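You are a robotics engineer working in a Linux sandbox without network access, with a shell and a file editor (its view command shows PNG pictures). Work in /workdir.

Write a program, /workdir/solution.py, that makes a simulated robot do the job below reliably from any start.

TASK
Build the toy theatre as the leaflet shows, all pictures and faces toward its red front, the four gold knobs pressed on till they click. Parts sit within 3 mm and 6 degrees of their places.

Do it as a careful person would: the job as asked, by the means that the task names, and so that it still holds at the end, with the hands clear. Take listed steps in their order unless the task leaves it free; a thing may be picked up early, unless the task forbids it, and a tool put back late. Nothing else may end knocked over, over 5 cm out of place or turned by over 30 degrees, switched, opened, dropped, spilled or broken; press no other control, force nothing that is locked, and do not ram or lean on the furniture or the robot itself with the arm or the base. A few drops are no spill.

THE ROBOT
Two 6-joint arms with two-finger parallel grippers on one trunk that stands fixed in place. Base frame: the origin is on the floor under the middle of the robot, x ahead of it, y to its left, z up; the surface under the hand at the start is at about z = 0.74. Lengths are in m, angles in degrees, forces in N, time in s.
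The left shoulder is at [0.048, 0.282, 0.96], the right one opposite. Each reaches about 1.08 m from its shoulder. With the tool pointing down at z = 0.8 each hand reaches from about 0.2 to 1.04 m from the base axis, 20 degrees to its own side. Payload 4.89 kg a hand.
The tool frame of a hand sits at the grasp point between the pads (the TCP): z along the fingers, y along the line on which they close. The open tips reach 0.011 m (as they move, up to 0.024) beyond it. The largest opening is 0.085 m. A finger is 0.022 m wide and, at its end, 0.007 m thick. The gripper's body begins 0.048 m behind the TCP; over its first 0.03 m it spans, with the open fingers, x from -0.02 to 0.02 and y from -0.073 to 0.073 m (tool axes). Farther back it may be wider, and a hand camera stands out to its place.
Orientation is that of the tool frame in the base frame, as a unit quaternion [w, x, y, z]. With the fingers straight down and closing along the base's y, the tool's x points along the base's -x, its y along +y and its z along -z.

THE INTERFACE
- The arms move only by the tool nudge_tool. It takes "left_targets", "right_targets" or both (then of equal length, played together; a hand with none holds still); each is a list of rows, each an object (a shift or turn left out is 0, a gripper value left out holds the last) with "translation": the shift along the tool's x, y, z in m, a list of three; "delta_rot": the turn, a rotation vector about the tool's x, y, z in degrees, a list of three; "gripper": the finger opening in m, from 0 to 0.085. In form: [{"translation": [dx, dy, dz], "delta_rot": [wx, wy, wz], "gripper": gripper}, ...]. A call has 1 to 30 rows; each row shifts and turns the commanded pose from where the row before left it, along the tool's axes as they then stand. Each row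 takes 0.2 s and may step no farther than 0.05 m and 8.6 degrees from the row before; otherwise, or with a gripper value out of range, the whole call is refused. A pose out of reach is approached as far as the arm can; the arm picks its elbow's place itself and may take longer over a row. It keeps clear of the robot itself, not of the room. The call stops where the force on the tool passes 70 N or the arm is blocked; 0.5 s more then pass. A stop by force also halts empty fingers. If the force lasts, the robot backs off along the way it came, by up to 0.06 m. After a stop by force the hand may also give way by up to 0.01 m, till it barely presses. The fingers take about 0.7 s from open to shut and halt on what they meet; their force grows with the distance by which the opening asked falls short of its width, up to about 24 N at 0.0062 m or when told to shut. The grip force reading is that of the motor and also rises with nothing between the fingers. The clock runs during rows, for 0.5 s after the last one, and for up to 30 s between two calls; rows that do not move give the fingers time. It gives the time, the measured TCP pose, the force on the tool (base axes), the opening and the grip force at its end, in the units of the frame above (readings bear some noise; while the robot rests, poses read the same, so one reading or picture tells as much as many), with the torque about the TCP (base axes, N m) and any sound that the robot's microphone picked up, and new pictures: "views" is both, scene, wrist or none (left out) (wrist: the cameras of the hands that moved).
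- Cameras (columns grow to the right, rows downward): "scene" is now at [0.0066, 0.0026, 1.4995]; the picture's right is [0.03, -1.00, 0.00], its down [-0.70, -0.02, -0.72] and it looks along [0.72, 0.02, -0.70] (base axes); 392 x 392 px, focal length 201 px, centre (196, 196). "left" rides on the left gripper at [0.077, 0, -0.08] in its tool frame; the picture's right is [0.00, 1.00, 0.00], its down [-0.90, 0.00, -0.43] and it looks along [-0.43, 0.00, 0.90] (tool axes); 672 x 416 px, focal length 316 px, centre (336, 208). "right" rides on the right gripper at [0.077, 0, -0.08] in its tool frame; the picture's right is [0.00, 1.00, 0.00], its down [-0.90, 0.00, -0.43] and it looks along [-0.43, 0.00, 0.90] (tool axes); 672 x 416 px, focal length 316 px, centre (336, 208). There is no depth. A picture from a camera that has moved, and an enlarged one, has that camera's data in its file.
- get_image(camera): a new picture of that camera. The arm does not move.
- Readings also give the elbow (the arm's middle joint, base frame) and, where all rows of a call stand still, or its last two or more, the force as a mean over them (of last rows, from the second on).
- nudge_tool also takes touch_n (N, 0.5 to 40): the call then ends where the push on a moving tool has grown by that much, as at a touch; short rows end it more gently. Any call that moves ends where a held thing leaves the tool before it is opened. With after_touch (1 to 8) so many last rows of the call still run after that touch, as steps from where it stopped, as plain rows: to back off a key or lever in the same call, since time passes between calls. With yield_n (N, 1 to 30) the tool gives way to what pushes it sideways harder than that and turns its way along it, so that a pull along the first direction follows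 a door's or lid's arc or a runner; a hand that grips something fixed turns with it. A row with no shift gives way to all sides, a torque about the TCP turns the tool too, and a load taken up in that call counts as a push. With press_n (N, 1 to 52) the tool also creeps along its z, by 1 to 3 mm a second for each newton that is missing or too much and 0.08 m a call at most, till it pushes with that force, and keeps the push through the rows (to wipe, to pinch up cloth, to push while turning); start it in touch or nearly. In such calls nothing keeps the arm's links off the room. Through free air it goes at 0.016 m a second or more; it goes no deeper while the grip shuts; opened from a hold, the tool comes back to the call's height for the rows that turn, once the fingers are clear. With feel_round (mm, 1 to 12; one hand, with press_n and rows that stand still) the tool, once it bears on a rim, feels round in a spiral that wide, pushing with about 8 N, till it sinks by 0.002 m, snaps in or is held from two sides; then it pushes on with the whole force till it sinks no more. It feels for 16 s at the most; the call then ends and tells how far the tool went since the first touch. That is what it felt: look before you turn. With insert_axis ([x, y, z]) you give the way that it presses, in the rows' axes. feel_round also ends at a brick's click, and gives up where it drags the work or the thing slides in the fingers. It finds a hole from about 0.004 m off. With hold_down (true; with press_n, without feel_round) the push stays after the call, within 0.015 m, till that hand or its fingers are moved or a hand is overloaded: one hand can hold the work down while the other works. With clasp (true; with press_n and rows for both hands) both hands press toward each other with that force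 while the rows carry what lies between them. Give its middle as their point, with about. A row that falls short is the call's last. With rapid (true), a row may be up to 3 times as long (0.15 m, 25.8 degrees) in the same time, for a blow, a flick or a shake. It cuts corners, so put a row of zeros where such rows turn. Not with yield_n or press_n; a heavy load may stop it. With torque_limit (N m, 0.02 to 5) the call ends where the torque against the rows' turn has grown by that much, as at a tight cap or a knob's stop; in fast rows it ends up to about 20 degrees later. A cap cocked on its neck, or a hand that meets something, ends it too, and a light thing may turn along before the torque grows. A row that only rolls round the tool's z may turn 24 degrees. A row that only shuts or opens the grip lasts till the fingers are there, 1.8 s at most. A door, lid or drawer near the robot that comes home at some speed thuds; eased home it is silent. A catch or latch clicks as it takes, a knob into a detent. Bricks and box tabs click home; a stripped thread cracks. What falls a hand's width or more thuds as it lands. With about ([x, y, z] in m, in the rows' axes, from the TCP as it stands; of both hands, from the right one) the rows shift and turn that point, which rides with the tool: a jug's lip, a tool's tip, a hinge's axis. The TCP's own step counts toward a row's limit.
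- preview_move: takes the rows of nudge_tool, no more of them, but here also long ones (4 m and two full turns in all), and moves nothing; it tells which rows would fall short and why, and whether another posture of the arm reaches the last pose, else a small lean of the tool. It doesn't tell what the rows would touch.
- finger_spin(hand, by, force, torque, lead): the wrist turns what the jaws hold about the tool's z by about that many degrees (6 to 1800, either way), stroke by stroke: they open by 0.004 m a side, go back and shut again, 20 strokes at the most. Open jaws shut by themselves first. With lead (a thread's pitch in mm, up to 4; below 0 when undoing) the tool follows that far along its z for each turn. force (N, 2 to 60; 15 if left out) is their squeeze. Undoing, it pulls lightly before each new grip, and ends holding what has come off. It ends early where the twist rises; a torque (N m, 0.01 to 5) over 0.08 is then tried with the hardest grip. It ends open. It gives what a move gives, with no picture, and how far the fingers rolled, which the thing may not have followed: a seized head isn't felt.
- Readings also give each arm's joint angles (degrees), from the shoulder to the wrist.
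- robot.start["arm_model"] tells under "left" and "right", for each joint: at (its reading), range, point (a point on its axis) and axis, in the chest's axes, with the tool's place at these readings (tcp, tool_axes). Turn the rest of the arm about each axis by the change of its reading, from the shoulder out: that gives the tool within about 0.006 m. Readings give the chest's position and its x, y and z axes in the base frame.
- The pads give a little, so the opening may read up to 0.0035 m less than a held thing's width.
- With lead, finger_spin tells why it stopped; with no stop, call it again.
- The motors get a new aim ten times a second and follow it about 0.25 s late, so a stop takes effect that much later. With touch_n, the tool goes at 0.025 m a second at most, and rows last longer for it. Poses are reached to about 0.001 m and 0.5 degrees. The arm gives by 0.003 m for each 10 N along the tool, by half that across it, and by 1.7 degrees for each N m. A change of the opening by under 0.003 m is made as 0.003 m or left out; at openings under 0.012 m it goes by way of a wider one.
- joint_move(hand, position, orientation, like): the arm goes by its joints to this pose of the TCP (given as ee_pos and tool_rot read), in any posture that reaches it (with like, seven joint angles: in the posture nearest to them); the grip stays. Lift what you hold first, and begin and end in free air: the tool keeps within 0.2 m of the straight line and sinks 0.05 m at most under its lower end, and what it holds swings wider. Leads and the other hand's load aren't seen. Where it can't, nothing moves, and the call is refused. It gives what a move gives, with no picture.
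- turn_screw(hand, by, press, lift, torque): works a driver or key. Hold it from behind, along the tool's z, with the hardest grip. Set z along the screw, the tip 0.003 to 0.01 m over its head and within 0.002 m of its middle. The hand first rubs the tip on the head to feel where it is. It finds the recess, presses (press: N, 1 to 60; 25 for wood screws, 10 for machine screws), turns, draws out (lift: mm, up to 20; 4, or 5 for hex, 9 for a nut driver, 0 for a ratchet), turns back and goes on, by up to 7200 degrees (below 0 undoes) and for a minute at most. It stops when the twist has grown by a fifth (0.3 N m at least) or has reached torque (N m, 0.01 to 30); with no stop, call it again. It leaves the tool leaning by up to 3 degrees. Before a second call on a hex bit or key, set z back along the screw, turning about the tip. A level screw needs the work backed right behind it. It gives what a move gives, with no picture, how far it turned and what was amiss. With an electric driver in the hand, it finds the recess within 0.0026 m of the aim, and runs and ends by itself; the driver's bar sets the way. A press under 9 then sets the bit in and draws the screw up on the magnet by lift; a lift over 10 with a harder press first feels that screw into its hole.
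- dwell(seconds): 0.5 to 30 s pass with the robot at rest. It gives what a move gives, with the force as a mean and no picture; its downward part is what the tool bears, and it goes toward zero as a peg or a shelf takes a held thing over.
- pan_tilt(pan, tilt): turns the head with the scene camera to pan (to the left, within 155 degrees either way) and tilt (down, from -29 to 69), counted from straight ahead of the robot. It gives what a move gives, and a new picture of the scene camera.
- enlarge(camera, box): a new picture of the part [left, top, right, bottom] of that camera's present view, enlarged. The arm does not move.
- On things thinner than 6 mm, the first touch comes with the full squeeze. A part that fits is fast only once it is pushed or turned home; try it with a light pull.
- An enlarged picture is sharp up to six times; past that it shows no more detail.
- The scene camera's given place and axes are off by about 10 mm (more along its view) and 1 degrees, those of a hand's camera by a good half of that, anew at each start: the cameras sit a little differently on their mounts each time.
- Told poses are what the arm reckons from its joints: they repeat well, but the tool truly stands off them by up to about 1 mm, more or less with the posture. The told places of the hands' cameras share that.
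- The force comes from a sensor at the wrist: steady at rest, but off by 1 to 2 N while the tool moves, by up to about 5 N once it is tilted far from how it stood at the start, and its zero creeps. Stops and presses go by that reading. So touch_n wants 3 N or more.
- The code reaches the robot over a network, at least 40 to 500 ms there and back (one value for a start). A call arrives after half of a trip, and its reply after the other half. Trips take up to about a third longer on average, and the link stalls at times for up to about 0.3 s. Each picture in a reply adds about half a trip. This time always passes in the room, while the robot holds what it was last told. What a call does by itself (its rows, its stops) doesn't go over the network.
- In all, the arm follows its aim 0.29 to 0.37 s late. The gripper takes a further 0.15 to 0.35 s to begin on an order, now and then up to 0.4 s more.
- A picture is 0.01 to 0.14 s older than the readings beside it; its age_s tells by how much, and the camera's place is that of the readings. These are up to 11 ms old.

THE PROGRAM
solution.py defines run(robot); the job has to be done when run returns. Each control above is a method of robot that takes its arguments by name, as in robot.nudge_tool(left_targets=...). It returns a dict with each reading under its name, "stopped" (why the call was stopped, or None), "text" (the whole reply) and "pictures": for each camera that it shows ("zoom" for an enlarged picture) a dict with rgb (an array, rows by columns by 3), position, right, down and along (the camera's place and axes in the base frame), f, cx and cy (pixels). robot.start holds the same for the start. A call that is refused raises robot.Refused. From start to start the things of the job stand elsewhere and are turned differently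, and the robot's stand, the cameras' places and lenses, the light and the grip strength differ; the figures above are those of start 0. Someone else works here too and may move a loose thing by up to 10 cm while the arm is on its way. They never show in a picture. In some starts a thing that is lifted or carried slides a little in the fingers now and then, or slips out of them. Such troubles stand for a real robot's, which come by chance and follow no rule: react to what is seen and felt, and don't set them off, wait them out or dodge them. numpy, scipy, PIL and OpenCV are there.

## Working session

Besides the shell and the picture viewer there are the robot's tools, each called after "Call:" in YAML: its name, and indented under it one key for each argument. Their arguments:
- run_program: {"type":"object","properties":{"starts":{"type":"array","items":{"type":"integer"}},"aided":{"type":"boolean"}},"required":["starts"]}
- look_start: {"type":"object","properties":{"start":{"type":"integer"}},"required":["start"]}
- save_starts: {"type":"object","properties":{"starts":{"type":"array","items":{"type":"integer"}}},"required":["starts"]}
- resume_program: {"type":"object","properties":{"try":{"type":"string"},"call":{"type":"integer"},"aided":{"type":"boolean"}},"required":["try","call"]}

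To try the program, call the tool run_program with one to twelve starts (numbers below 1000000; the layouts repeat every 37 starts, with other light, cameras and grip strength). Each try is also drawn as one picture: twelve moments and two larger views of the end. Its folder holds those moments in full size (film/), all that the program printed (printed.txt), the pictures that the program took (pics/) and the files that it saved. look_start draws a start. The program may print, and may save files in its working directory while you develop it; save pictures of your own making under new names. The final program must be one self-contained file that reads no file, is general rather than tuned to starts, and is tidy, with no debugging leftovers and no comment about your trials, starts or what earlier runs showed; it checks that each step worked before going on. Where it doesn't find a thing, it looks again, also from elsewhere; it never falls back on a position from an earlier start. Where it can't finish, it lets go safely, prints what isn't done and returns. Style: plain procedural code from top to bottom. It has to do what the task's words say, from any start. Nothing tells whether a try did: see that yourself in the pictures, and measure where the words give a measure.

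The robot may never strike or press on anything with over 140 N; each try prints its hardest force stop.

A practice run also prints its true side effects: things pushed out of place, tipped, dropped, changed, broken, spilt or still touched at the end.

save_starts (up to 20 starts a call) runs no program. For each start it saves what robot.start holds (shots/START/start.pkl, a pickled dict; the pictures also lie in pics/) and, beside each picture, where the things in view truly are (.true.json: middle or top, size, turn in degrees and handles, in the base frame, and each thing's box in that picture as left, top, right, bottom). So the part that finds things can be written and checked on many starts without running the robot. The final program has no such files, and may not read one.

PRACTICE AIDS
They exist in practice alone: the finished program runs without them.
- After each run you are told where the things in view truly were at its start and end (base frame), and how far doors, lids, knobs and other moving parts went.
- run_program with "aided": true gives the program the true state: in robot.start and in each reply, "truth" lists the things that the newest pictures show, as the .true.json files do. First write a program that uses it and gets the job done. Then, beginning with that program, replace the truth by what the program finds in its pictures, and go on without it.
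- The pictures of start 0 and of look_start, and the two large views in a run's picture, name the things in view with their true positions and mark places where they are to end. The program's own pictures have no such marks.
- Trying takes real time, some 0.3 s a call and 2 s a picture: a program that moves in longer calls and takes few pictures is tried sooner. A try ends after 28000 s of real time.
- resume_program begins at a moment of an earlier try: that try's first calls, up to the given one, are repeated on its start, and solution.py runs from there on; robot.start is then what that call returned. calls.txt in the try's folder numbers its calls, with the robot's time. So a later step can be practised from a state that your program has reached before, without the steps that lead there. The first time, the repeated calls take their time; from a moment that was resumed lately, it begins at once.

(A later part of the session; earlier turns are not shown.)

```bash
cd /workdir; cat src/e_plan.py src/f_skills.py
```

```text
# ---------------------------------------------------------------- where parts go and how they are held

def seat(kind, x, y, z, depth, on=()):
    return {"kind": kind, "pose": mm(x, y, z), "depth": depth / 1000, "on": on}


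FOOT, POST_FOOT = STAGE_TOP - SOCKET, 6
SEATS = {
    **{name: seat(name, x, y, STAGE_TOP, PEG) for name, (x, y) in PEGS.items()},
    **{name: seat("curtain" if "curtain" in name else name, *SLOTS[name][:2], FOOT, SOCKET)
       for name in ("hill", "toadstool", "apple tree", "fir", "left curtain", "right curtain", "backdrop")},
    **{place + " post": seat("post", x, y, POST_FOOT, STAGE_TOP - POST_FOOT) for place, (x, y) in HOLES.items()},
    "back bar": seat("back bar", 0, 65, POST_FOOT + 145, 18, ("back left post", "back right post")),
    "gable": seat("gable", 0, -65, POST_FOOT + 145, 18, ("front left post", "front right post")),
    **{place + " knob": seat("knob", x, y, POST_FOOT + 155, 8, (place + " post",)) for place, (x, y) in HOLES.items()},
}
ROUND = (*PEGS, "post", "knob")
EITHER_WAY = ("back bar",)
LEANS = (0, 12, -12, 18, -18, 24, -24, 30, -30, 36, -36, 45, -45, 55, -55)
ALL_ROUND, BY_FACES, BY_EDGES = range(0, 360, 15), (0, 180), (90, 270)


def grips(spins, width, deep, *points, cost=0.0, most=55):
    """Ways to hold a thing: the width between the pads, how far the tips reach past the grip points, the points."""
    return [{"spins": spins, "width": width, "deep": deep, "point": point, "cost": cost + 0.08 * (rank > 0), "most": most}
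            for rank, point in enumerate(points)]


GRIPS = {
    **{name: grips(ALL_ROUND, 24, 9, (0, 0, 11)) + grips(ALL_ROUND, 20.5, 6, (0, 0, 41), cost=0.5) for name in PEGS},
    "knob": grips(ALL_ROUND, 18, 4, (0, 0, 8)),
    "post": grips(ALL_ROUND, 14, 15, (0, 0, 128), (0, 0, 138)),
    "toadstool": grips(BY_FACES, 4, 13, (0, 0, 42)),
    "hill": grips(BY_FACES, 4, 13, (0, 0, 41), (-35, 0, 39), (35, 0, 39)),
    "fir": grips(BY_FACES, 4, 15, (0, 0, 84)),
    "apple tree": grips(BY_FACES, 4, 15, (0, 0, 92)),
    "curtain": grips(BY_FACES, 4, 15, (0, 0, 117)) + grips(BY_EDGES, 40, 15, (0, 0, 117), cost=0.5),
    "backdrop": grips(BY_FACES, 4, 15, (0, 0, 108), (-30, 0, 108), (30, 0, 108)),
    "back bar": grips(BY_FACES, 22, 5, (0, 0, 6), (-25, 0, 6), (25, 0, 6)),
    "gable": grips(BY_FACES, 4, 15, (0, 0, 35), (-20, 0, 35), (20, 0, 35)),
    "stage": grips(ALL_ROUND, 5, 3, (*PEGS["wizard"], STAGE_TOP + 7), most=12),
}


def sitter(label):
    return next((name for name in things if things[name].get("seat") == label), None)


def seat_pose(label):
    """Where a part belongs: on the stage as it stands, and over the pins that it goes on."""
    pose = pose_of("stage") @ SEATS[label]["pose"]
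    pins = np.array([carry(pose_of(sitter(post)), np.array([0, 0, 0.16])) for post in SEATS[label]["on"] if sitter(post)])
    if len(pins) and len(pins) == len(SEATS[label]["on"]):
        pose[:2, 3] = pins.mean(0)[:2]
    if len(pins) == 2:
        pose[:3, :3] = turn(z=math.degrees(math.atan2(*(pins[1] - pins[0])[1::-1])))[:3, :3]
    return pose


def alike(kind, pose):
    """The poses in which a part does as well as in this one."""
    return [pose @ turn(z=spin) for spin in (ALL_ROUND if kind in ROUND else BY_FACES if kind in EITHER_WAY else (0,))]


def upright(pose):
    return shift(*pose[:3, 3]) @ turn(z=heading(pose))


def in_rack(name):
    return things[name].get("on") in IN_RACK


def pick_pose(name, width):
    """A flat has play in its rack; it is taken leaning toward the robot, which saves reach."""
    return upright(pose_of(name)) @ turn(x=2.2 * (width == 4)) if in_rack(name) and width < 20 else pose_of(name)


def openings(width):
    """To take a thing and to let it go."""
    return (38 if width == 4 else width + 18) / 1000, max(width + 9, 14) / 1000


def spare_reach(hand, tool, rise_by=0.05):
    return min(posture(hand, tool)[0], posture(hand, shift(z=rise_by) @ tool)[0])


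def ease(hand, tool, opening, rise_by, around):
    """How freely the hand can come down to this pose from so far above: 1 at best, below 0 not at all."""
    spare = spare_reach(hand, tool, rise_by)
    if spare < 0.005 or abs(posture(hand, tool)[1]) > 265:
        return -1.0
    near = {**around, "points": around["points"][around["points"][:, 2] > lowest(tool, opening) - 0.001]}
    room = clearance(hand, tool, opening, near, floor=TABLE - 0.02)
    if room > 0.002:
        room = min(room, clearance(hand, shift(z=rise_by) @ tool, opening, around))
    return min(room / 0.014, 1) - 0.3 * max(0, 1 - spare / 0.03) if room > 0.002 else -1.0


def grasps(kind, pose_for, most=55):
    """Tool poses at a thing, with their cost: the closing line level, the tips clear of what it rests on."""
    for grip, lean in itertools.product(GRIPS[kind], LEANS):
        width, pose, tools = grip["width"] / 1000, pose_for(grip["width"]), []
        floor = carry(pose, SHAPES[kind]["corners"])[:, 2].min() + 0.002
        for spin in grip["spins"] if abs(lean) <= min(most, grip["most"]) else ():
            tool = pose @ mm(*grip["point"]) @ turn(z=spin) @ turn(y=lean) @ DOWN
            tool = tool @ shift(z=grip["deep"] / 1000 - fingertip(width))
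            if abs(tool[2, 1]) < 0.1 and tool[2, 2] < -0.5:
                tools.append(shift(z=max(0, floor - lowest(tool, width))) @ tool)
        if tools:
            yield {"tools": tools, "width": grip["width"], "pose": pose,
                   "cost": grip["cost"] + 0.25 * (lean / 45) ** 2 + 0.25 * (tilt(tools[0] @ DOWN) / 45) ** 2}


def rise_over(name, tool):
    return max(top_of(name) + 0.025, TRAVEL_FLOOR) - lowest(tool, 0.02)


def plan_carry(name, goals, along=()):
    """The best hand and grasp to take a thing to one of the goal poses; other things may go along with it."""
    best = {"worth": -0.9}
    here, there = ({hand: obstacles(hand, [name, *left_out], True) for hand in hands}
                   for left_out in ((), along))
    for grasp in sorted(grasps(kind_of(name), lambda width: pick_pose(name, width)), key=lambda g: g["cost"]):
        wide, narrow = openings(grasp["width"])
        for hand in hands:
            if 1 - grasp["cost"] <= best["worth"]:
                return best
            picks = [(ease(hand, tool, wide, rise_over(name, tool), here[hand])
                      - 0.0003 * abs(posture(hand, tool)[1]), k) for k, tool in enumerate(grasp["tools"])]
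            for worth, k in sorted(picks, reverse=True)[:1 if kind_of(name) in ROUND else 4]:
                hold = inverse(grasp["tools"][k]) @ grasp["pose"]
                for goal in goals if worth > -0.5 else ():
                    tool = goal @ inverse(hold)
                    end = ease(hand, tool, narrow, 0.05, there[hand])
                    total = min(worth, end - 0.0003 * abs(posture(hand, tool)[1])) + 0.1 * (worth + end - 2) - grasp["cost"]
                    if end > -0.5 and total > best["worth"]:
                        best = {"worth": total, "hand": hand, "name": name, "hold": hold, "goal": goal, "width": grasp["width"]}
    return best


def plan_seat(label):
    """The best plan for any free part of the kind that goes there; without one, it names no hand."""
    kind = SEATS[label]["kind"]
    free = [name for name in things if kind_of(name) == kind and not things[name].get("seat")]
    if not free:
        raise RuntimeError(f"the part for the {label} was not found")
    plans = [{"name": name, **plan_carry(name, alike(kind, seat_pose(label)))} for name in free]
    worths = [plan["worth"] for plan in plans]
    if label == "left curtain" and len(free) == 2:
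        worths = [min(worth, plan_carry(name, [seat_pose("right curtain")])["worth"]) + 0.1 * worth
                  for worth, name in zip(worths, free[::-1])]
    return plans[np.argmax(worths)]
# ---------------------------------------------------------------- measuring at the stage

PADS = shift(z=0.012)
IN_HAND = [(slid, 0.3, slid, 0.3, turned, 0.3) for slid, turned in ((0.6, 0.5), (3, 2.5), (9, 9))]
IN_SEAT = (0.8, 0.8, 3, 1.5, 1.5, 1)
SWAY = {"post": (0.3, 0.3, 0.2, 0.35, 0.35, 0), **{name: (0.7, 0.7, 0.2, 0.2, 0.1, 0.3) for name in ("gable", "back bar")}}
ASIDE = ((0, 0), (0, 0), (1.3, 0), (-1.3, 0), (0, 1.3), (0, -1.3), (2, 1), (-2, -1), (-1, 2), (1, -2))


def camera_doubts(views):
    """The first view is that of the working hand; the others are tied to it through the stage."""
    return [unknown((0.3, 0.3, 0.4, 0.05, 0.05, 0.05) if view is views[0] else (0.8, 0.8, 0.8, 0.15, 0.15, 0.15),
                    views=[view]) for view in views]


def supports(label):
    return [sitter(post) for post in SEATS[label]["on"]]


def measure(name, label, views, spreads, pivot=np.eye(4)):
    """Fits the stage, the part and what it goes on to the pictures; returns the part's likeness.

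    The part is looked for within each of the spreads; a wider one has to fit clearly better to be believed.
    """
    frame = [n for n in things if things[n].get("seat") and kind_of(n) in SWAY and n != name and supports(label)]
    for part in frame:
        things[part]["pose"] = pose_of("stage") @ SEATS[things[part]["seat"]]["pose"]
    fits = [seek("stage", views, pose_of("stage"), (k, k, 0, 0, 0, k / 3), others=frame) for k in (0.8, 2.5)]
    pose, score = fits[int(fits[1][1] > fits[0][1] + 0.04)]
    if score < 0.45:
        raise RuntimeError("the stage is not where it was")
    relocate("stage", pose)
    unknowns, found = [unknown((1.5, 1.5, 0, 0, 0, 0.5), riders("stage")), *camera_doubts(views)], []
    for view in views:
        change = seek("stage", [view], pose, (0.7, 0.7, 0, 0, 0, 0.1), others=frame)[0] @ inverse(pose)
        found += [matches(view, n, change @ pose_of(n), 4) for n in ("stage", *frame)]
    for slack in (6, 2):
        solve(found, unknowns, slack)
    for post in supports(label):
        things[post]["pose"] = seek(post, views, pose_of(post), np.multiply(SWAY["post"], 0.7))[0]
    unknowns += [unknown(SWAY[kind_of(n)], [n]) for n in frame]
    fits = [seek(name, views, pose_of(name), spread, pivot) for spread in spreads]
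    sizes = np.array([sum(template(view, name, pose, 60)["size"] for view in views) + 1 for pose, _ in fits])
    best = np.argmax([score for _, score in fits] * np.minimum(sizes / sizes[0] + 0.1, 1) - 0.05 * np.arange(len(fits)))
    things[name]["pose"] = fits[best][0]
    adjust(views, [name, "stage", *frame], [unknown(spreads[min(best, 1)], [name], pivot=pivot), *unknowns], (4, 3))
    return seen(name, views)


def watched(name):
    """The point that the second camera aims at and the size of its picture."""
    form = shape_of(name)
    return carry(pose_of(name), form["middle"] * 0.5), max(0.13, 1.7 * form["radius"])


def doubt(name, label, views):
    """How far off (mm) the part's foot may be once it is measured in these views; its size in the first tells little."""
    sheets = [template(view, n, pose_of(n), 90) for view in views for n in (name, "stage", *supports(label))]
    own = sheets[0]["view"] = dict(views[0])
    found = [{**s, "pixels": project(s["view"], carry(pose_of(s["name"]), s["points"]))} for s in sheets if len(s["points"])]
    errors = solve(found, [unknown((3, 3, 3, 2, 2, 2), [name]), unknown((0.3, 0.3, 3, 0, 0, 0), views=[own]),
                           *camera_doubts(views)], 2, rounds=1)[0]
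    half = shape_of(name)["corners"][:, 0].max() * 17.5 * (kind_of(name) not in ROUND)
    return length(errors * [1, 1, 0.5, 0.3, 0.3 + 0.5 * half, half])


def lookout(hand, name, label, stay=True):
    """Brings the idle hand to where its camera shows best how the part stands to its seat."""
    idle, (target, size) = other(hand), watched(name)
    here, around, own = hands[idle]["tool"], obstacles(idle), framing(hand, hands[hand]["tool"], target, 1.0)
    work = [shift(z=-height_over(name, label)) @ hands[hand]["tool"]] * bool(hands[hand]["load"])
    for tool in work:
        around["arm"] = np.concatenate([around["arm"], arm_balls(hand, tool)])
    options = []
    for tool in [here, *[view_from(target, *way) for way in itertools.product((0.3, 0.4), range(0, 360, 20), (30, 50, 65))]]:
        if ((stay or length((tool - here)[:3, 3]) > 0.1) and reaches(idle, tool, 0.01) and abs(posture(idle, tool)[1]) < 200 and lowest(tool, 0) > TRAVEL_FLOOR
                and clearance(idle, tool, hands[idle]["opening"], around) > 0.025):
            view = framing(idle, tool, target, size)
            own["grippers"] = view["grippers"]
            options.append((doubt(name, label, [own, view]) * (0.8 if tool is here else 1), tool))
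    for _, tool in sorted(options, key=lambda option: option[0])[:12]:
        if (tool is hands[idle]["tool"] or go(idle, tool, 30)) and (not work or joints_allow(hand, work)):
            return fingers(idle, 0)
    park(idle)


def both_views(hand, name):
    return [photo(hand), photo(other(hand), *watched(name))]


def misfit(name, label):
    """How a part stands to its seat: sideways and upward (mm, at its worst end), tilt and turn (degrees)."""
    off = inverse(seat_pose(label)) @ pose_of(name)
    round_one, half = kind_of(name) in ROUND, shape_of(name)["corners"][:, 0].max()
    ends = carry(off, np.outer((-1, 1), (0 if round_one else half, 0, 0)))
    spin = abs(wrap(heading(off)))
    return (1000 * length(off[:2, 3]), 1000 * ends[:, 2].max(), tilt(off),
            0 if round_one else min(spin, 180 - spin) if name in EITHER_WAY else spin)


# ---------------------------------------------------------------- taking and placing

def look_at(hand, name, loose=3):
    """Checks from close by that a thing is still there, and takes over its exact place."""
    view, pose = photo(hand), pose_of(name)
    if in_rack(name):
        pose, spread = upright(pose), (1.5, 1.5, 0.3, 0.3 if kind_of(name) == "post" else 2.5, 0.3, 0.5)
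    elif things[name].get("on"):
        spread = IN_SEAT
    else:
        spread = (loose, loose, 0, 0, 0, 0 if kind_of(name) in ROUND and tilt(pose) < 10 else loose / 2)
    level = inverse(pose) @ shift(*pose[:3, 3]) @ turn(z=heading(pose) * (tilt(pose) < 10))
    pose, score = seek(name, [view], pose, spread, level)
    if score < 0.5:
        raise RuntimeError(f"the {name} is not where it was")
    relocate(name, pose)
    adjust([view], [name], [unknown(np.array(spread) / 2, riders(name), pivot=level)], (4, 3))


def gripping(hand, width):
    return max(width - 3.8, 1.2) < 1000 * hands[hand]["opening"] < width + 3


def take_hold(plan):
    """Comes down on a thing and shuts the fingers on it."""
    if "hand" not in plan:
        raise RuntimeError("no hand has room and reach for the move")
    hand, name, hold, width = (plan[key] for key in ("hand", "name", "hold", "width"))
    tool = pick_pose(name, width) @ inverse(hold)
    fingers(hand, openings(width)[0])
    if ease(hand, tool, openings(width)[0], 0.05, obstacles(hand, [name])) < 0.9:
        park(other(hand))
    travel(hand, shift(z=rise_over(name, tool)) @ tool)
    look_at(hand, name)
    come_down(hand, pick_pose(name, width) @ inverse(hold))
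    fingers(hand, 0)
    if not gripping(hand, width):
        raise RuntimeError(f"the fingers missed the {name}")
    relocate(name, pick_pose(name, width))
    hands[hand]["plan"] = plan


def centre_load(hand):
    """The pads centre what they hold: it can only slide and turn in their plane."""
    state = hands[hand]
    slip = inverse(PADS) @ state["hold"] @ inverse(state["plan"]["hold"]) @ PADS
    slip = shift(slip[0, 3], 0, slip[2, 3]) @ turn(y=rotation_of(slip)[1])
    state["hold"] = state["rest"] = PADS @ slip @ inverse(PADS) @ state["plan"]["hold"]
    things[state["load"]]["pose"] = state["tool"] @ state["hold"]


def pick_up(plan):
    take_hold(plan)
    hand, name = plan["hand"], plan["name"]
    hands[hand].update(load=name, hold=inverse(hands[hand]["tool"]) @ pose_of(name))
    things[name].update(on=None, seat=None, done=False)
    centre_load(hand)
    stopped = slide(hand, (0, 0, 0.02), 0.003) or slide(hand, (0, 0, 0.015), 0.008)
    if stopped or not gripping(hand, plan["width"]):
        raise RuntimeError(stopped or f"the {name} slipped out")


def let_go(hand):
    """Opens the fingers and draws them up, clear of the thing's top."""
    state = hands[hand]
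    state["load"] = None
    fingers(hand, openings(state["plan"]["width"])[1])
    rise(hand, max(0.045, top_of(state["plan"]["name"]) + 0.015 - lowest(state["tool"], 0)))


def measure_held(hand, label):
    state, name = hands[hand], hands[hand]["load"]
    if not gripping(hand, state["plan"]["width"]):
        raise RuntimeError(f"the {name} slipped out")
    spreads = np.multiply(IN_HAND, (1, 1, 1, 1, 0.2 if kind_of(name) == "knob" else 0.5 if name in PEGS else 1, 1))
    things[name]["pose"] = state["tool"] @ state["rest"]
    if measure(name, label, both_views(hand, name), spreads, inverse(state["rest"]) @ PADS) < 0.4:
        raise RuntimeError(f"the {name} is not seen in the hand")
    hold = state["hold"] = inverse(state["tool"]) @ pose_of(name)
    if length(carry(hold, shape_of(name)["corners"]) - carry(state["rest"], shape_of(name)["corners"])).max() > 0.002:
        centre_load(hand)
        state["hold"] = hold


def line_up(hand, label, height, aside):
    """Holds the part that high over its seat; returns how far it had to be moved sideways."""
    goal, name, hold = seat_pose(label), hands[hand]["load"], hands[hand]["hold"]
    off = inverse(goal) @ pose_of(name)
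    spin = heading(off) if kind_of(name) in ROUND else 180 * (abs(heading(off)) > 90)
    goal = goal @ mm(*aside) @ shift(z=height) @ turn(z=spin)
    if not reaches(hand, goal @ inverse(hold), 0.001):
        raise RuntimeError(f"the {name} is out of reach as it is held")
    moved = length((goal - pose_of(name))[:2, 3])
    settle(hand, goal @ inverse(hold), hold[:3, 3])
    return moved


def height_over(name, label):
    return pose_of(name)[2, 3] - seat_pose(label)[2, 3]


def push_down(hand, force, **options):
    send(hand, [{}] * 8, press_n=force, insert_axis=(-hands[hand]["tool"][2, :3]).tolist(), **options)


def insert(hand, label):
    """Carries the held part over its seat, lines it up by both cameras and lowers it in."""
    name, depth, planned = hands[hand]["load"], SEATS[label]["depth"], hands[hand]["plan"]["hold"]
    around, opening = obstacles(hand, (), True), openings(hands[hand]["plan"]["width"])[1]
    sight = (seat_pose(label)[:3, 3] - shoulder(other(hand))) * [1, 1, 0]
    tool = max((pose @ inverse(planned) for pose in alike(kind_of(name), seat_pose(label))),
               key=lambda tool: ease(hand, tool, opening, 0.05, around) - 0.0003 * abs(posture(hand, tool)[1])
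               + 0.3 * (kind_of(name) == "knob") * (abs(tool[:3, 0] @ sight) + 0.1 * tool[:3, 0] @ sight) / length(sight))
    travel(hand, shift(z=depth + 0.028) @ tool @ planned @ inverse(hands[hand]["hold"]))
    lookout(hand, name, label)
    measure_held(hand, label)
    link["heard"] = ""
    for aside in ASIDE:
        for _ in range(3):
            line_up(hand, label, depth + 0.003, aside)
            measure_held(hand, label)
            if line_up(hand, label, depth + 0.003, aside) < 0.0016:
                break
        slide(hand, (0, 0, -height_over(name, label)), 0.001, touch_n=7)
        if height_over(name, label) > depth - 0.003 and kind_of(name) != "post" and not supports(label):
            push_down(hand, 8, feel_round=3)
        felt = height_over(name, label)
        measure_held(hand, label)
        if max(felt, misfit(name, label)[1] / 1000) < depth - 0.004:
            return
        rise(hand, depth + 0.005 - height_over(name, label))
    raise RuntimeError(f"the {name} did not go in")


def check_seated(hand, name, label):
    """Looks whether the part, now let go, sits in its place."""
    expected = inverse(pose_of("stage")) @ shift(z=-height_over(name, label)) @ pose_of(name)
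    spread = np.multiply(IN_SEAT, (1, 1, 1, 0.3, 0.3, 0) if kind_of(name) == "knob" else 1)
    for attempt in range(3):
        things[name].update(on="stage", pose=pose_of("stage") @ expected)
        if attempt:
            lookout(hand, name, label, stay=False)
        score = measure(name, label, both_views(hand, name), [spread * (0.6, 0.6, 0.2, 0.6, 0.6, 0.6), spread * 2])
        aside, up, lean, spin = misfit(name, label)
        if score > 0.5 and aside < 2.8 and up < 3.5 and lean < 5.5 and spin < 5:
            break
    else:
        raise RuntimeError(f"the {name} does not sit right")
    if supports(label):
        things[name]["pose"] = shift(z=-height_over(name, label)) @ upright(pose_of(name))
    things[name].update(seat=label, done=name not in PEGS and (kind_of(name) != "knob" or clicked()))


def clicked():
    return "snap" in link["heard"] or "click" in link["heard"]


def press_knob(name):
    """Pushes on the knob's top with the shut fingers, harder and harder, until it clicks."""
    top, around = shift(*carry(pose_of(name), np.array([0, 0, 0.02]))), {h: obstacles(h, [name], True) for h in hands}
    options = [(hand, top @ turn(z=spin) @ turn(y=lean) @ DOWN @ shift(z=-fingertip(0)))
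               for hand in hands for spin in ALL_ROUND for lean in LEANS[:7]]
    hand, tool = max(options, key=lambda o: ease(*o, 0, 0.03, around[o[0]]) - (tilt(o[1] @ DOWN) / 35) ** 2
                     - 0.001 * length(rotation_of(inverse(hands[o[0]]["tool"]) @ o[1])) - length((hands[o[0]]["tool"] - o[1])[:3, 3]))
    fingers(hand, 0)
    travel(hand, shift(z=0.02) @ tool)
    come_down(hand, shift(z=0.008) @ tool)
    link["heard"] = ""
    slide(hand, (0, 0, -0.015), 0.001, touch_n=5)
    if abs(hands[hand]["tool"][2, 3] - tool[2, 3]) > 0.0055:
        raise RuntimeError(f"the {name} was not felt on its post")
    for force in (15, 25, 35, 45, 52, 52):
        if not clicked():
            push_down(hand, force)
    rise(hand, 0.03)
    if not clicked():
        raise RuntimeError(f"the {name} did not click")


# ---------------------------------------------------------------- turning the dolls

def facing(name, view):
    """The doll's heading by its three white buttons, or None if the picture does not show them."""
    foot = pose_of(name)[:3, 3]
    angles = math.atan2(*(view["camera"][:3, 3] - foot)[1::-1]) + np.radians(np.arange(-75, 75.1, 0.5))
    heights = np.arange(1, 31, 0.25)
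    radii = np.interp(heights, (14, 29), (12.3, 9.6))[:, None]
    skin = np.stack([radii * np.cos(angles), radii * np.sin(angles), heights[:, None] + 0 * angles], -1) / 1000
    colours = cv2.remap(view["image"] * hands[view["hand"]]["white"], project(view, foot + skin).astype(np.float32),
                        None, cv2.INTER_LINEAR)
    white = colours.min(2) / (colours.max(2) + 20)
    out = np.hypot(*np.meshgrid(np.radians(np.arange(-17, 17.1, 0.5)) * 11.6, np.arange(-3.5, 3.6, 0.25)))
    disc, ring = out < 2.1, (out > 2.3) & (out < 3.5)
    fit = cv2.filter2D(white, -1, disc / disc.sum() - ring / ring.sum())
    fits = np.stack([fit[np.abs(heights - z) <= 2, 30:-30] for z in (9, 16, 23)])
    row, column = np.unravel_index(fits.sum(0).argmax(), fits.shape[1:])
    if fits[:, row, column].min() < 0.08 or fits[:, row, column].mean() < 0.16:
        return None
    return math.degrees(angles[30 + column]) + 90


def turn_to_front(name):
    """Finds a doll's buttons from above and turns it on its peg, by the head, until it faces the front."""
    def at_head(angle, up=0.0):
        place = carry(pose_of(name), np.array([0, 0, 0.033 + fingertip(0.02) + up]))
        return shift(*place) @ turn(z=heading(pose_of("stage")) + angle + 90) @ DOWN

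    def look(angle):
        angle = min((a for a in range(-180, 180, 5) if reaches(hand, at_head(a, 0.045), 0.003)),
                    key=lambda a: abs(wrap(a - angle)))
        travel(hand, at_head(angle, 0.045))
        view = photo(hand, middle_of(name), 0.075)
        things[name]["pose"], score = seek(name, [view], pose_of(name), (1, 1, 0.2, 0.3, 0.3, 0))
        adjust([view], [name], [unknown((1, 1, 0.2, 0.5, 0.5, 0), [name])], (8, 5))
        if score < 0.35:
            raise RuntimeError(f"the {name} is not on its peg")
        return facing(name, view)

    def stroke_is_free(first, last):
        ends = [coordinates(hand, at_head(angle)) for angle in (first, last)]
        return abs(ends[0][5] - ends[1][5]) < abs(first - last) + 5 and all(
            reaches(hand, tool, 0.003) and clearance(hand, tool, 0.032, around) > 0.003
            for tool in [at_head(first), *between(*ends, 1, 12)])

    hand = max(hands, key=lambda h: min(max(posture(h, at_head(a, 0.045))[0] for a in (0, 90)), 0.02) - 0.01 * parked(h))
    if max(posture(hand, at_head(a, 0.045))[0] for a in (0, 90)) < 0.004:
        raise RuntimeError(f"the {name} is out of reach")
    park(other(hand))
    fingers(hand, 0.032)
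    around = obstacles(hand, [name])
    for _ in range(6):
        found = next((f for f in map(look, (0, 90, 180, -90, 45, 135, -135, -45)) if f is not None), None)
        if found is None:
            raise RuntimeError(f"the {name}'s buttons were not found")
        off = wrap(found - heading(pose_of("stage")))
        if abs(off) < 2:
            return
        strokes = [(last + off * share, last) for share in (1, 0.5, 0.25) for last in sorted(range(-180, 180, 15), key=abs)]
        first, last = next((stroke for stroke in strokes if stroke_is_free(*stroke)), (None, None))
        if first is None:
            raise RuntimeError(f"no room to turn the {name}")
        travel(hand, at_head(first, 0.045))
        come_down(hand, at_head(first))
        fingers(hand, 0)
        glide(hand, hands[hand]["tool"] @ turn(z=first - last))
        fingers(hand, 0.032)
        rise(hand, 0.045)
    raise RuntimeError(f"the {name} does not face the front")
```

```bash
cd /workdir; cat src/g_room.py src/h_search.py src/y_main.py src/z_debug.py; cat build.py
```

```text
# ---------------------------------------------------------------- bringing things within reach

RACK_PULL = 0.041
HANDLES = {"left rack": ("hill",), "right rack": ("post 2", "post 3")}


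def cloud_of(name, pose=None):
    return carry(pose_of(name) if pose is None else pose, shape_of(name)["cloud"])


def nearest(points, places):
    """How far each place is from the nearest of the points, seen from above and counted up to 0.1 m."""
    return np.minimum(cKDTree(points[:, :2]).query(places[..., :2], distance_upper_bound=0.1)[0], 0.1)


def swept(name, way):
    return np.concatenate([cloud_of(name) + k * way for k in np.linspace(0, 1, 5)])


def on_the_table(name):
    return kind_of(name) in GRIPS and name != "stage" and not things[name].get("on")


def free_spots(name, reserved):
    """Standing poses on the table with room for the thing and for a hand to take it again, the best first."""
    points = np.concatenate([reserved, *[cloud_of(n) for n in things if n != name]])
    places = PLAN[::5, ::5][on_table(PLAN[::5, ::5], 0.025)]
    reach = np.sort([length(places - shoulder(hand)[:2]) for hand in hands], 0)
    worth = np.minimum(nearest(points, places) / 0.04, nearest(points[points[:, 2] > TABLE + 0.07], places) / 0.085)
    worth = np.minimum(worth, 1) - 0.3 * length(places - pose_of(name)[:2, 3]) + 0.2 * (reach[1] < 0.88)
    worth -= 10 * np.maximum(reach[0] - 0.86, 0)
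    angles = np.radians(np.arange(0, 360, 360 if kind_of(name) in ROUND else 10))
    half = shape_of(name)["corners"][:, 0].max()
    line = np.linspace(-half, half, 13)[:, None, None] * np.stack([np.cos(angles), np.sin(angles)], 1)
    foot = places[:, None, None] + line
    room = (nearest(points, foot) * on_table(foot, 0.018)).min(1)
    worth = np.where(room > 0.022, worth[:, None] + 8 * np.minimum(room, 0.04), -9)
    spots = []
    while len(spots) < 3 and worth.max() > 0.4:
        place, angle = np.unravel_index(worth.argmax(), worth.shape)
        spots.append(shift(*places[place], TABLE) @ turn(z=math.degrees(angles[angle])))
        worth[length(places - places[place]) < 0.05] = -9
    return spots


def put_down(hand, goal):
    """Sets what the hand holds on the table."""
    name, tool = hands[hand]["load"], goal @ inverse(hands[hand]["hold"])
    travel(hand, shift(z=0.035) @ tool)
    if not touch_down(hand, pose_of(name)[2, 3] - goal[2, 3] + 0.007):
        raise RuntimeError(f"the {name} was not felt on the table")
    things[name]["pose"] = shift(z=TABLE - pose_of(name)[2, 3]) @ upright(pose_of(name))
    let_go(hand)
    look_at(hand, name)


def set_aside(name, spots):
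    """Takes a thing to the first of the spots that a hand can serve; tells whether there was one."""
    for place in spots:
        plan = plan_carry(name, [place @ turn(z=spin) for spin in (ALL_ROUND if kind_of(name) in ROUND else BY_FACES)])
        if "hand" in plan:
            pick_up(plan)
            put_down(plan["hand"], plan["goal"])
            return True
    return False


def drag(base, handle, way):
    """Slides the stage by its middle peg, or a rack by a part that stands in it."""
    plan = plan_carry(handle, [shift(*way) @ pick_pose(handle, GRIPS[kind_of(handle)][0]["width"])], riders(base))
    take_hold(plan)
    hand, before = plan["hand"], hands[plan["hand"]]["tool"]
    stopped = slide(hand, way, 0.003, touch_n=14)
    relocate(base, shift(*(hands[hand]["tool"] - before)[:2, 3]) @ pose_of(base))
    let_go(hand)
    look_at(hand, base, 5)
    if stopped:
        raise RuntimeError(f"the {base} does not slide")


def best_reach(kind, poses, sides, most, rise_by=0.05):
    """The most reach to spare that one grasp with so much lean leaves at a part's seat and, with less margin, its source."""
    return max(min(spare_reach(hand, pose @ inverse(poses[0]) @ tool, rise_by) + 0.007 * k for k, pose in enumerate(poses))
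               for grasp in grasps(kind, lambda width: poses[0], most) if grasp["cost"] < 0.5
               for tool in grasp["tools"][::3 if kind in ROUND else 1] for hand in sides)


def reach_at_stage(way, most):
    """The least reach to spare at the seats, with the stage shifted that way and the tool leaning so far at most."""
    spares = []
    for kind, pose in ((s["kind"], shift(*way) @ pose_of("stage") @ s["pose"]) for s in SEATS.values()):
        if kind in PEGS:
            spares.append(best_reach(kind, [pose], hands, 0, 0.09))
        elif kind in ("post", "knob", "gable", "back bar"):
            spares.append(best_reach(kind, [pose], ["right"] if kind == "post" else hands, most))
        else:
            sources = [pick_pose(name, 4) for name in things if kind_of(name) == kind]
            spares += [best_reach(kind, [pose, source], hands, most) for source in sources]
    return min(spares)


def way_is_free(base, way):
    fixed = np.concatenate([cloud_of(n) for n in things if n != base and not things[n].get("on") and not on_the_table(n)])
    foot = carry(pose_of(base), shape_of(base)["corners"]) + way
    low = fixed[fixed[:, 2] < TABLE + 0.03]
    return (on_table(foot[:, :2], 0.006).all()
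            and nearest(low, swept(base, way)).min() > min(0.008, nearest(low, cloud_of(base)).min()) - 0.001)


def rack_comfort(rack, way):
    """How well the rack's parts, and dolls far behind it, can be taken with the rack shifted that way."""
    pose = pose_of(rack)
    relocate(rack, shift(*way) @ pose)
    reach = min(best_reach(kind_of(name), [pick_pose(name, GRIPS[kind_of(name)][0]["width"])], hands, 12)
                for name in riders(rack)[1:])
    dolls = [plan_carry(name, [pose_of(name)])["worth"] for name in PEGS if name in things
             and 0.95 < length(pose_of(name)[:2, 3] - shoulder(rack.split()[0])[:2]) and length((pose_of(name) - pose)[:2, 3]) < 0.3
             and pose_of(name)[0, 3] > pose[0, 3]]
    relocate(rack, pose)
    return min(reach / 0.012, 1) + 0.1 * min(reach / 0.04, 1) + sum(min(worth, 0.2) for worth in dolls)


def plan_drags():
    """Which of the racks and the stage have to come nearer, by which handle and how far; they are shifted in thought."""
    drags = []
    for rack in [rack for rack in IN_RACK if not things[rack].get("dragged")]:
        lines = {handle: (pose_of(handle) - pose_of(rack))[:3, 3] * [1, 1, 0] for handle in HANDLES[rack]}
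        options = [(rack, handle, carry(turn(z=angle), line / length(line) * RACK_PULL))
                   for handle, line in lines.items() for angle in (0, 12, -12, 24, -24)]
        options = [(rack, None, np.zeros(3)), *[option for option in options if way_is_free(rack, option[2])]]
        best = max(options, key=lambda option: rack_comfort(rack, option[2]) + 0.2 * (option[1] is None))
        if best[1]:
            drags.append((*best, swept(rack, best[2])))
            relocate(rack, shift(*best[2]) @ pose_of(rack))
    for _ in range(2):
        if reach_at_stage(np.zeros(3), 24) < 0.012:
            ways = [np.array([-x, y, 0]) for x in np.arange(0, 0.2, 0.015) for y in np.arange(-0.08, 0.081, 0.02)]
            way = min((way for way in ways if way_is_free("stage", way)), default=np.zeros(3),
                      key=lambda way: 0.1 * length(way) - min(reach_at_stage(way, 12), 0.015))
            if length(way) > 0.005:
                drags.append(("stage", "stage", way, swept("stage", way)))
                relocate("stage", shift(*way) @ pose_of("stage"))
    return drags


def theatre_site():
    return np.concatenate([cloud_of("stage") + [0, 0, up] for up in (0, 0.15)])


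def make_room():
    """Pulls what is too far away nearer, after clearing away the loose parts that would be in the way."""
    kept = {name: dict(state) for name, state in things.items()}
    drags = plan_drags()
    lanes = np.concatenate([theatre_site(), *[lane for *_, lane in drags]])
    loose = [name for name in things if on_the_table(name)]
    in_the_way = [name for name in loose if drags and nearest(lanes, cloud_of(name)).min() < 0.008]
    for label, place in SEATS.items():
        name = next((n for n in things if kind_of(n) == place["kind"] and not things[n].get("seat")), None)
        if name in loose and name not in [*PEGS, *in_the_way] and plan_carry(name, [pose_of(name)])["worth"] < 0.2:
            in_the_way.append(name)
        if name:
            things[name].update(pose=pose_of("stage") @ place["pose"], on="stage", seat=label)
    things.update(kept)
    for name in sorted(in_the_way, key=lambda n: -shape_of(n)["radius"]):
        if not set_aside(name, free_spots(name, lanes)) and nearest(lanes, cloud_of(name)).min() < 0.002:
            raise RuntimeError(f"no place to set the {name} aside")
    for base, handle, way, _ in drags:
        things[base]["dragged"] = True
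        drag(base, handle, way)


def put_in(label):
    """Fetches the part for a seat, by way of a better place on the table if it has to, and seats it."""
    if not any(state["load"] for state in hands.values()):
        if label == "gable" and label in things:
            find_stars()
        plan = plan_seat(label)
        name, pose = plan["name"], pose_of(plan["name"])
        if on_the_table(name) and (plan["worth"] < 0.25 or plan["width"] != GRIPS[kind_of(name)][0]["width"]):
            spots = []
            for things[name]["pose"] in free_spots(name, theatre_site()):
                if plan_carry(name, alike(kind_of(name), seat_pose(label)))["worth"] > plan["worth"] + 0.25:
                    spots.append(pose_of(name))
            things[name]["pose"] = pose
            if set_aside(name, spots):
                plan = plan_seat(label)
        pick_up(plan)
    hand = next(hand for hand in hands if hands[hand]["load"])
    name = hands[hand]["load"]
    insert(hand, label)
    let_go(hand)
    check_seated(hand, name, label)
# ---------------------------------------------------------------- finding a part that fell, however it lies

VOXEL = 0.004
BEARINGS = np.array([(turn(z=a) @ turn(y=-up))[:3, 0] for up, angles in
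                     ((0, np.arange(8) * 22.5), (45, np.arange(8) * 45), (90, [0])) for a in angles])
BASES = ("stage", *IN_RACK)


def novelty(view, colours):
    """Per pixel, at half size: unforeseen edges by their bearing in space, colour that speaks for or against
    the part, how much each of the two counts, and the distance of what is known to be there."""
    pixels = np.stack(np.meshgrid(*[np.arange(0.0, n, 2) for n in view["image"].shape[1::-1]]), -1)
    eye, rays, size = view["camera"][:3, 3], rays_through(view, pixels.reshape(-1, 2)), pixels.shape[:2]
    depth, colour, normal, owner = cast(eye, rays, bodies_but(view, None))
    plain = np.isin(owner, [k for k, name in enumerate(things) if name in BASES]) & (colour == WOOD)
    plain = (plain | (owner < 0) & on_table(eye[:2] + rays[:, :2] * depth[:, None])).reshape(size)
    faces = (owner * 10 + colour + normal @ [1.1, 1.7, 2.3]).reshape(size).astype(np.float32)
    plain &= cv2.morphologyEx(faces, cv2.MORPH_GRADIENT, np.ones((3, 3))) < 0.01
    plain = cv2.erode(plain.astype(np.uint8), np.ones((2, 2)))
    labels, edges = develop(view)["labels"][::2, ::2], cv2.dilate(view["edges"].astype(np.float32), np.ones((3, 3)))
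    across = np.cross(rays[:, None], BEARINGS) @ view["camera"][:3, :3]
    direction = (np.arctan2(across[..., 1], across[..., 0]) * DIRECTIONS / np.pi).round().astype(int) % DIRECTIONS
    edges = np.take_along_axis(edges[::2, ::2], direction.reshape(*size, -1), 2)
    speaks = np.where(np.isin(labels, colours), plain * (labels != colour.reshape(size)), -1.0)
    known = np.where(owner < len(things), depth, 0).reshape(size)
    return np.dstack([edges * plain[..., None], speaks * (labels != DARK), plain, labels != DARK]).astype(np.float32), known


def evidence(name, views):
    """For each cell of the space over the table: how well all pictures agree on edges and on the part's colours."""
    colours = [c for piece in shape_of(name)["solids"] for c in piece["colours"] if c != DARK]
    cells = np.mgrid[-1.24:0.04:VOXEL, -0.04:0.74:VOXEL, -0.006:0.17:VOXEL]
    size, cells = cells.shape[1:], carry(link["table"], cells.reshape(3, -1).T).astype(np.float32)
    sums = np.zeros((len(cells), len(BEARINGS) + 3), np.float16)
    for view in views:
        layers, known = novelty(view, colours)
        pixels = project(view, cells)
        shown = np.flatnonzero(in_frame(view, pixels))
        shown = shown[length(cells[shown] - view["camera"][:3, 3]) < lookup(known, pixels[shown] / 2)]
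        sums[shown] += lookup(layers, pixels[shown] / 2)
    field = np.stack([sums[:, k].astype(np.float32) / (sums[:, -2 + (k == len(BEARINGS))] + 1.0)
                      for k in range(len(BEARINGS) + 1)]).reshape(-1, *size)
    field[-1][sums[:, -1].reshape(size) == 0] = -1
    return (field * 100).astype(np.int8), link["table"] @ shift(-1.24, -0.04, -0.006)


def wire_of(form):
    """Points along a shape's outer edges, with their directions and the normals of the faces beside them."""
    pieces = [piece for piece in form["solids"] if np.ptp(piece["corners"], axis=0).min() > 0.001]
    rows = []
    for piece in pieces:
        for a, b, f, g in piece["edges"]:
            start, way = piece["corners"][a], piece["corners"][b] - piece["corners"][a]
            for share in np.arange(chance.uniform(0, 0.002), length(way), 0.002) / length(way):
                if all((p["planes"] @ [*start + share * way, 1]).max() > 0.0002 for p in pieces if p is not piece):
                    rows.append([start + share * way, way / length(way), *piece["planes"][[f, g], :3]])
    return chance.permutation(np.array(rows))


def hunches(name, views, count):
    """Poses in all orientations at which the part fits the evidence best."""
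    form, (field, frame) = shape_of(name), evidence(name, views)
    core = form["solids"][0]["middle"]
    wire, body = wire_of(form), chance.permutation(form["cloud"])[:20] * 0.9 - core * 0.9
    wide = np.stack([ndimage.maximum_filter(layer, 3) for layer in field])
    stir = ndimage.gaussian_filter(np.maximum(field[:-1].max(0) - 30, 0).astype(np.float32), form["radius"] / VOXEL / 3)
    promise = np.where(field[-1] > -35, field[-1] / 100 + stir / stir.max(), -9).ravel()
    places = np.argsort(-promise * chance.uniform(0.6, 1, len(promise)))[:5000]
    turns = [(turn(z=a) @ rest)[:3, :3] for a in range(0, 360, 6) for rest in (np.eye(4), turn(x=90))]
    found = []
    for rotation in [*turns, *Rotation.random(600 if kind_of(name) in ROUND else 2500, random_state=chance).as_matrix()]:
        rim = wire[np.not_equal(*(wire[:, 2:] @ rotation[2] > 0.1).T)][:40]
        points = np.concatenate([rim[:, 0] - core, body]) @ rotation.T / VOXEL
        layer = np.append(np.abs(rim[:, 1] @ rotation.T @ BEARINGS.T).argmax(1), [len(BEARINGS)] * len(body))
        steps = np.column_stack([layer, points.round()]).astype(int) @ wide.strides
        sums = wide.take(steps[:, None] + places, mode="clip").sum(0, dtype=np.int32)
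        found.append((sums.max() / len(layer), rotation, points, layer, places[sums.argmax()]))
    poses = []
    for _, rotation, points, layer, place in sorted(found, key=lambda f: -f[0])[:300]:
        best = shift(*np.unravel_index(place, field.shape[1:]))
        for spread in (1, 0.6, 0.35, 0.2):
            twists = chance.normal(size=(150, 6)) * np.repeat([1200, 9], 3) * spread * (np.arange(150) > 0)[:, None]
            tries = best @ twisted(twists)
            cells = (points @ tries[:, :3, :3].transpose(0, 2, 1) + tries[:, None, :3, 3]).round().astype(int)
            scores = field.take(layer * field.strides[0] + cells @ field.strides[1:], mode="clip").mean(1)
            best = tries[scores.argmax()]
        best[:3] = np.column_stack([best[:3, :3] @ rotation, best[:3, 3] * VOXEL])
        poses.append((scores.max(), frame @ best @ shift(*-core)))
    chosen = []
    for _, pose in sorted(poses, key=lambda p: -p[0]):
        if len(chosen) < count and all(apart(name, pose, kept) > 0.006 for kept in chosen):
            chosen.append(pose)
    return chosen


def apart(name, pose, rival):
    """How far, on average, the part's surface at one pose is from that at another."""
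    return cKDTree(cloud_of(name, rival)).query(cloud_of(name, pose)[::7])[0].mean()


def flips(name):
    """Turns about the part's middle that leave its outline much the same."""
    core = shift(*shape_of(name)["solids"][0]["middle"])
    turns = [turn(x=x) @ turn(z=z) for x in (0, 180) for z in ((0,) if kind_of(name) in ROUND else (0, 180))]
    return [core @ rotation @ inverse(core) for rotation in turns]


def standing_out(name, views, pose):
    """How much better the pictures fit the part at this pose than a little beside it."""
    sheets = [template(view, name, pose, 150) for view in views]
    beside = [shift(*0.007 * way / length(way)) @ pose for way in chance.normal(size=(40, 3))]
    scores = likeness(sheets, np.array([pose, *beside]))
    return scores[0] + (scores[0] - scores[1:].mean()) - 30 * max(0, overlap(name, pose) - 0.002)


def fit_freely(name, views, pose):
    """The likeliest pose near this one, in all six freedoms, and its worth."""
    form, views = shape_of(name), best_views(name, views, pose, 6)
    pivot, spread = shift(*form["middle"]), np.array([1, 1, 1, *[0.06 / form["radius"]] * 3])
    spread[5] *= kind_of(name) not in ROUND
    for size in (3, 1.2):
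        pose = seek(name, views, pose, spread * size, pivot)[0]
    return pose, standing_out(name, views, pose)


def search(name, views):
    """Where the pictures show the part, and how well."""
    fits = sorted((fit_freely(name, views, pose) for pose in hunches(name, views, 10)), key=lambda f: -f[1])
    return max((fit_freely(name, views, pose @ flip) for pose, _ in fits[:4] for flip in flips(name)), key=lambda f: f[1])
# ---------------------------------------------------------------- the job

def clear_hands():
    """After a mishap: forgets what a hand no longer holds, and draws both hands up and away."""
    for hand, state in hands.items():
        if state["load"] and not gripping(hand, state["plan"]["width"]):
            del things[state["load"]]
            state["load"] = None
        if lowest(state["tool"], state["opening"], load_of(hand)) < TABLE + 0.22:
            if not state["load"]:
                fingers(hand, min(state["opening"] + 0.008, 0.085))
            rise(hand, 0.06)


def look_again():
    views = overview()
    for name in ("stage", *IN_RACK):
        pose, score = seek(name, best_views(name, views, pose_of(name), 5), pose_of(name), (4, 4, 0, 0, 0, 1.5))
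        if score > 0.55:
            relocate(name, pose)
        else:
            find_standing(name, views)
    for name in [name for name in things if on_the_table(name) and name not in (s["load"] for s in hands.values())]:
        del things[name]
    for name in SEARCHES:
        if name not in things:
            find_standing(name, views)
    sort_bars(views)


def work_on(label):
    if not sitter(label):
        put_in(label)
    name = sitter(label)
    if not things[name]["done"]:
        (turn_to_front if name in PEGS else press_knob)(name)
        things[name]["done"] = True


def persist(step, *arguments):
    """Runs a step; after a mishap it looks over the table again and has another go."""
    for attempt in range(4):
        try:
            if attempt:
                clear_hands()
                look_again()
            return step(*arguments)
        except (RuntimeError, link["robot"].Refused) as mishap:
            print("Mishap:", mishap)
    raise RuntimeError("given up")


def run(robot):
    wake(robot)
    survey()
    persist(make_room)
    for label in SEATS:
        try:
            persist(work_on, label)
        except RuntimeError:
            if any(state["load"] for state in hands.values()):
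                return
    for hand in hands:
        park(hand)
import pickle, time, traceback, base64, zlib
_log=open("log.txt","w"); _n={"calls":0,"t":0,"pic":0,"depth":0}
def L(*a): _log.write(f"[{_n['calls']} {_n['t']:.0f} {time.process_time():.0f}] "+" ".join(str(x) for x in a)+"\n"); _log.flush()
def _f(x,d=1): return np.round(np.array(x,float),d).tolist()
class _Robot:
    def __init__(s,r): s.r=r; s.start=r.start; s.Refused=r.Refused
    def __getattr__(s,k):
        def call(**kw):
            rep=getattr(s.r,k)(**kw); _n["calls"]+=1; _n["t"]=rep.get("time_s",_n["t"])
            if "truth" in rep and rep.get("pictures"): _n["truth"]=_n.get("truth",[])[-5:]+[rep["truth"]]
            if k=="preview_move":
                _n["pv"]=_n.get("pv",0)+1
                if _n["pv"]==1 or "would fall short" in rep["text"]: L("   preview",rep["text"].replace("\n"," | ")[:330])
                return rep
            if "feel_round" in kw: L("   feel",[l.split(":")[-1] for l in rep["text"].splitlines() if "first touch" in l],(rep.get("stopped") or "").split(":")[1:2]); return rep
            heard=[l for l in rep["text"].splitlines() if "heard" in l]
            if rep.get("stopped") or heard:
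                h="left" if "left_targets" in kw else "right"
                L("   stop:",(rep.get("stopped") or "").replace("stopped in ","").replace(" hand)",")")[:44],heard,_f(rep.get(h+"_ee_pos",0),4),_f(rep.get(h+"_contact_force",0)))
            return rep
        return call
def _draw(view,names):
    im=view["image"].copy()
    for n in names:
        sh=template(view,n,pose_of(n),150)
        for q in project(view,carry(pose_of(n),sh["points"])):
            cv2.circle(im,(int(round(q[0]*16)),int(round(q[1]*16))),8,(0,255,255) if n==names[0] else (255,0,255),-1,cv2.LINE_8,4)
    return im
def _save(tag,views,names):
    global chance
    keep=chance; chance=np.random.default_rng(0)
    cv2.imwrite(f"o{_n['calls']:04d}_{tag.replace(' ','')}.jpg",np.hstack([_draw(v,names) for v in views])[:,:,::-1]); chance=keep
def _slim(v): return {**{k:v[k] for k in ("hand","told","camera","f","centre","image")},"grippers":[([k for k,g in gripper_shapes.items() if g is f][0]/1000,t) for f,t in v["grippers"]]}
def _state(): return {"things":{k:dict(v) for k,v in things.items()},"hands":{h:{k:v for k,v in s.items() if k!="view"} for h,s in hands.items()},"link":{k:v for k,v in link.items() if k not in("robot","views")}}
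def _wrap(name,before=None,after=None):
    f=globals()[name]
    def g(*a,**k):
        c=before(*a,**k) if before else None
        try: r=f(*a,**k)
        except RuntimeError as e:
            if not getattr(e,"told",0): L("!!",name,e); e.told=1
            raise
        if after: after(r,c,*a,**k)
        return r
    globals()[name]=g
def _m_before(name,label,views,spread,pivot=np.eye(4)):
    pickle.dump({**_state(),"views":[_slim(v) for v in views],"args":(name,label,spread,pivot)},open(f"m{_n['calls']:04d}.pkl","wb"))
    return pose_of(name),pose_of("stage")
def _m_after(r,c,name,label,views,spread,pivot=None):
    off=inverse(seat_pose(label))@pose_of(name); d=inverse(c[0])@pose_of(name); s=inverse(c[1])@pose_of("stage")
    L(f"  meas {r:.2f} off",_f(off[:3,3]*1000),_f(rotation_of(off@turn(z=-heading(off)*(kind_of(name) in ROUND)))),"chg",_f(d[:3,3]*1000),_f(rotation_of(d)),"stage",_f([*s[:2,3]*1000,heading(s)]))
    _save(name,views,[name,"stage",*supports(label)])
_wrap("measure",_m_before,_m_after)
_last={}
_wrap("photo",None,lambda r,c,*a,**k:_last.update(view=r))
def _l_after(r,c,hand,name,*a):
    d=inverse(c)@pose_of(name); L(f"  look {seen(name,[_last['view']]):.2f}",_f(d[:3,3]*1000),_f(rotation_of(d))); _save("look"+name,[_last["view"]],[name])
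_wrap("look_at",lambda h,n,*a:pose_of(n),_l_after)
_wrap("take_hold",lambda p:"hand" in p and L(" plan",p["name"],p["hand"],f"lean {tilt(p['hold']@DOWN):.0f} worth {p['worth']:.2f}"),lambda r,c,p:L("  grip",_f(hands[p["hand"]]["opening"]*1000),_f(hands[p["hand"]]["force"])))
def _p_before(label):
    L("==",label); pickle.dump(_state(),open(f"s{_n['calls']:04d}.pkl","wb"))
_wrap("work_on",_p_before)
_wrap("make_room",lambda:_p_before("room"))
_wrap("look_again",lambda:L("-- look again"),lambda r,c:L("   missing",[n for n in [*SEARCHES,*IN_RACK["left rack"],*IN_RACK["right rack"]] if n not in things]))
_wrap("drag",lambda b,h,w:L(" drag",b,h,_f(w*1000)))
_wrap("put_down",lambda h,g:L(" put down",_f(g[:2,3],3),_f(heading(g))))
def _f_after(r,c,name,view):
    L("  facing",None if r is None else _f(wrap(r-heading(pose_of("stage"))))); _save("face"+name,[view],[name])
    pickle.dump({**_state(),"views":[_slim(view)],"args":(name,)},open(f"f{_n['calls']:04d}.pkl","wb"))
_wrap("facing",None,_f_after)
_wrap("overview",None,lambda r,c,*a:pickle.dump({**_state(),"views":[_slim(v) for v in r],"truth":_n.get("truth")},open(f"v{_n['calls']:04d}.pkl","wb")))
def _g_after(r,c,hand,*stops,**k):
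    miss=length(hands[hand]["tool"][:3,3]-stops[-1][:3,3])
    if miss>0.005: L("   short",hand,_f(miss*1000),"goal",_f(coordinates(hand,stops[-1]),3),"at",_f(coordinates(hand,hands[hand]["tool"]),3))
    if hands[hand]["load"] and "step" not in k: L("   carry low point",_f([1000*(lowest(s,0,load_of(hand))-TABLE) for s in stops],0))
_wrap("glide",None,_g_after)
for _k in ("go","travel","insert","check_seated","pick_up","press_knob","turn_to_front","set_aside","put_in","clear_hands","survey","send"): _wrap(_k)
_run=run
def run(robot):
    if RESUME:
        S=pickle.loads(zlib.decompress(base64.b64decode(RESUME))); _n["calls"]=S["calls"]
        def _wake(r):
            things.update(S["things"]); link.update(S["link"],robot=r)
            for h in hands: hands[h].update(S["hands"][h],view={"f":316.3,"centre":np.array([335.5,207.5]),"image":np.zeros((416,672,3),np.uint8),"hand":h})
        globals().update(wake=_wake,survey=lambda:None)
        globals()["SEATS_ALL"]=dict(SEATS)
    try: _run(_Robot(robot))
    except Exception: L(traceback.format_exc()); import builtins; builtins.print("TRACEBACK")
    L("end"); pickle.dump(_state(),open("end.pkl","wb"))
def print(*a): L("print",*a)
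"""build.py [final | RUN CALL] [--extra file]"""
import sys,glob,pickle,zlib,base64
a=sys.argv[1:]; extra=''
if '--extra' in a: i=a.index('--extra'); extra=open(a[i+1]).read(); a=a[:i]
parts=[open(f).read().strip('\n') for f in sorted(glob.glob('/workdir/src/[a-y]_*.py'))]
s='\n\n\n'.join(parts)+'\n'
if a!=['final']:
    R=''
    if a:
        S=pickle.load(open(glob.glob(f'/workdir/runs/{a[0]}*/s{int(a[1]):04d}.pkl')[0],'rb')); S['calls']=int(a[1]); R=base64.b64encode(zlib.compress(pickle.dumps(S))).decode()
    s+=f'\n\nRESUME={R!r}\n'+open('/workdir/src/z_debug.py').read()+'\n'+extra
compile(s,'solution.py','exec'); open('/workdir/solution.py','w').write(s); print(len(s.splitlines()),'lines')
```

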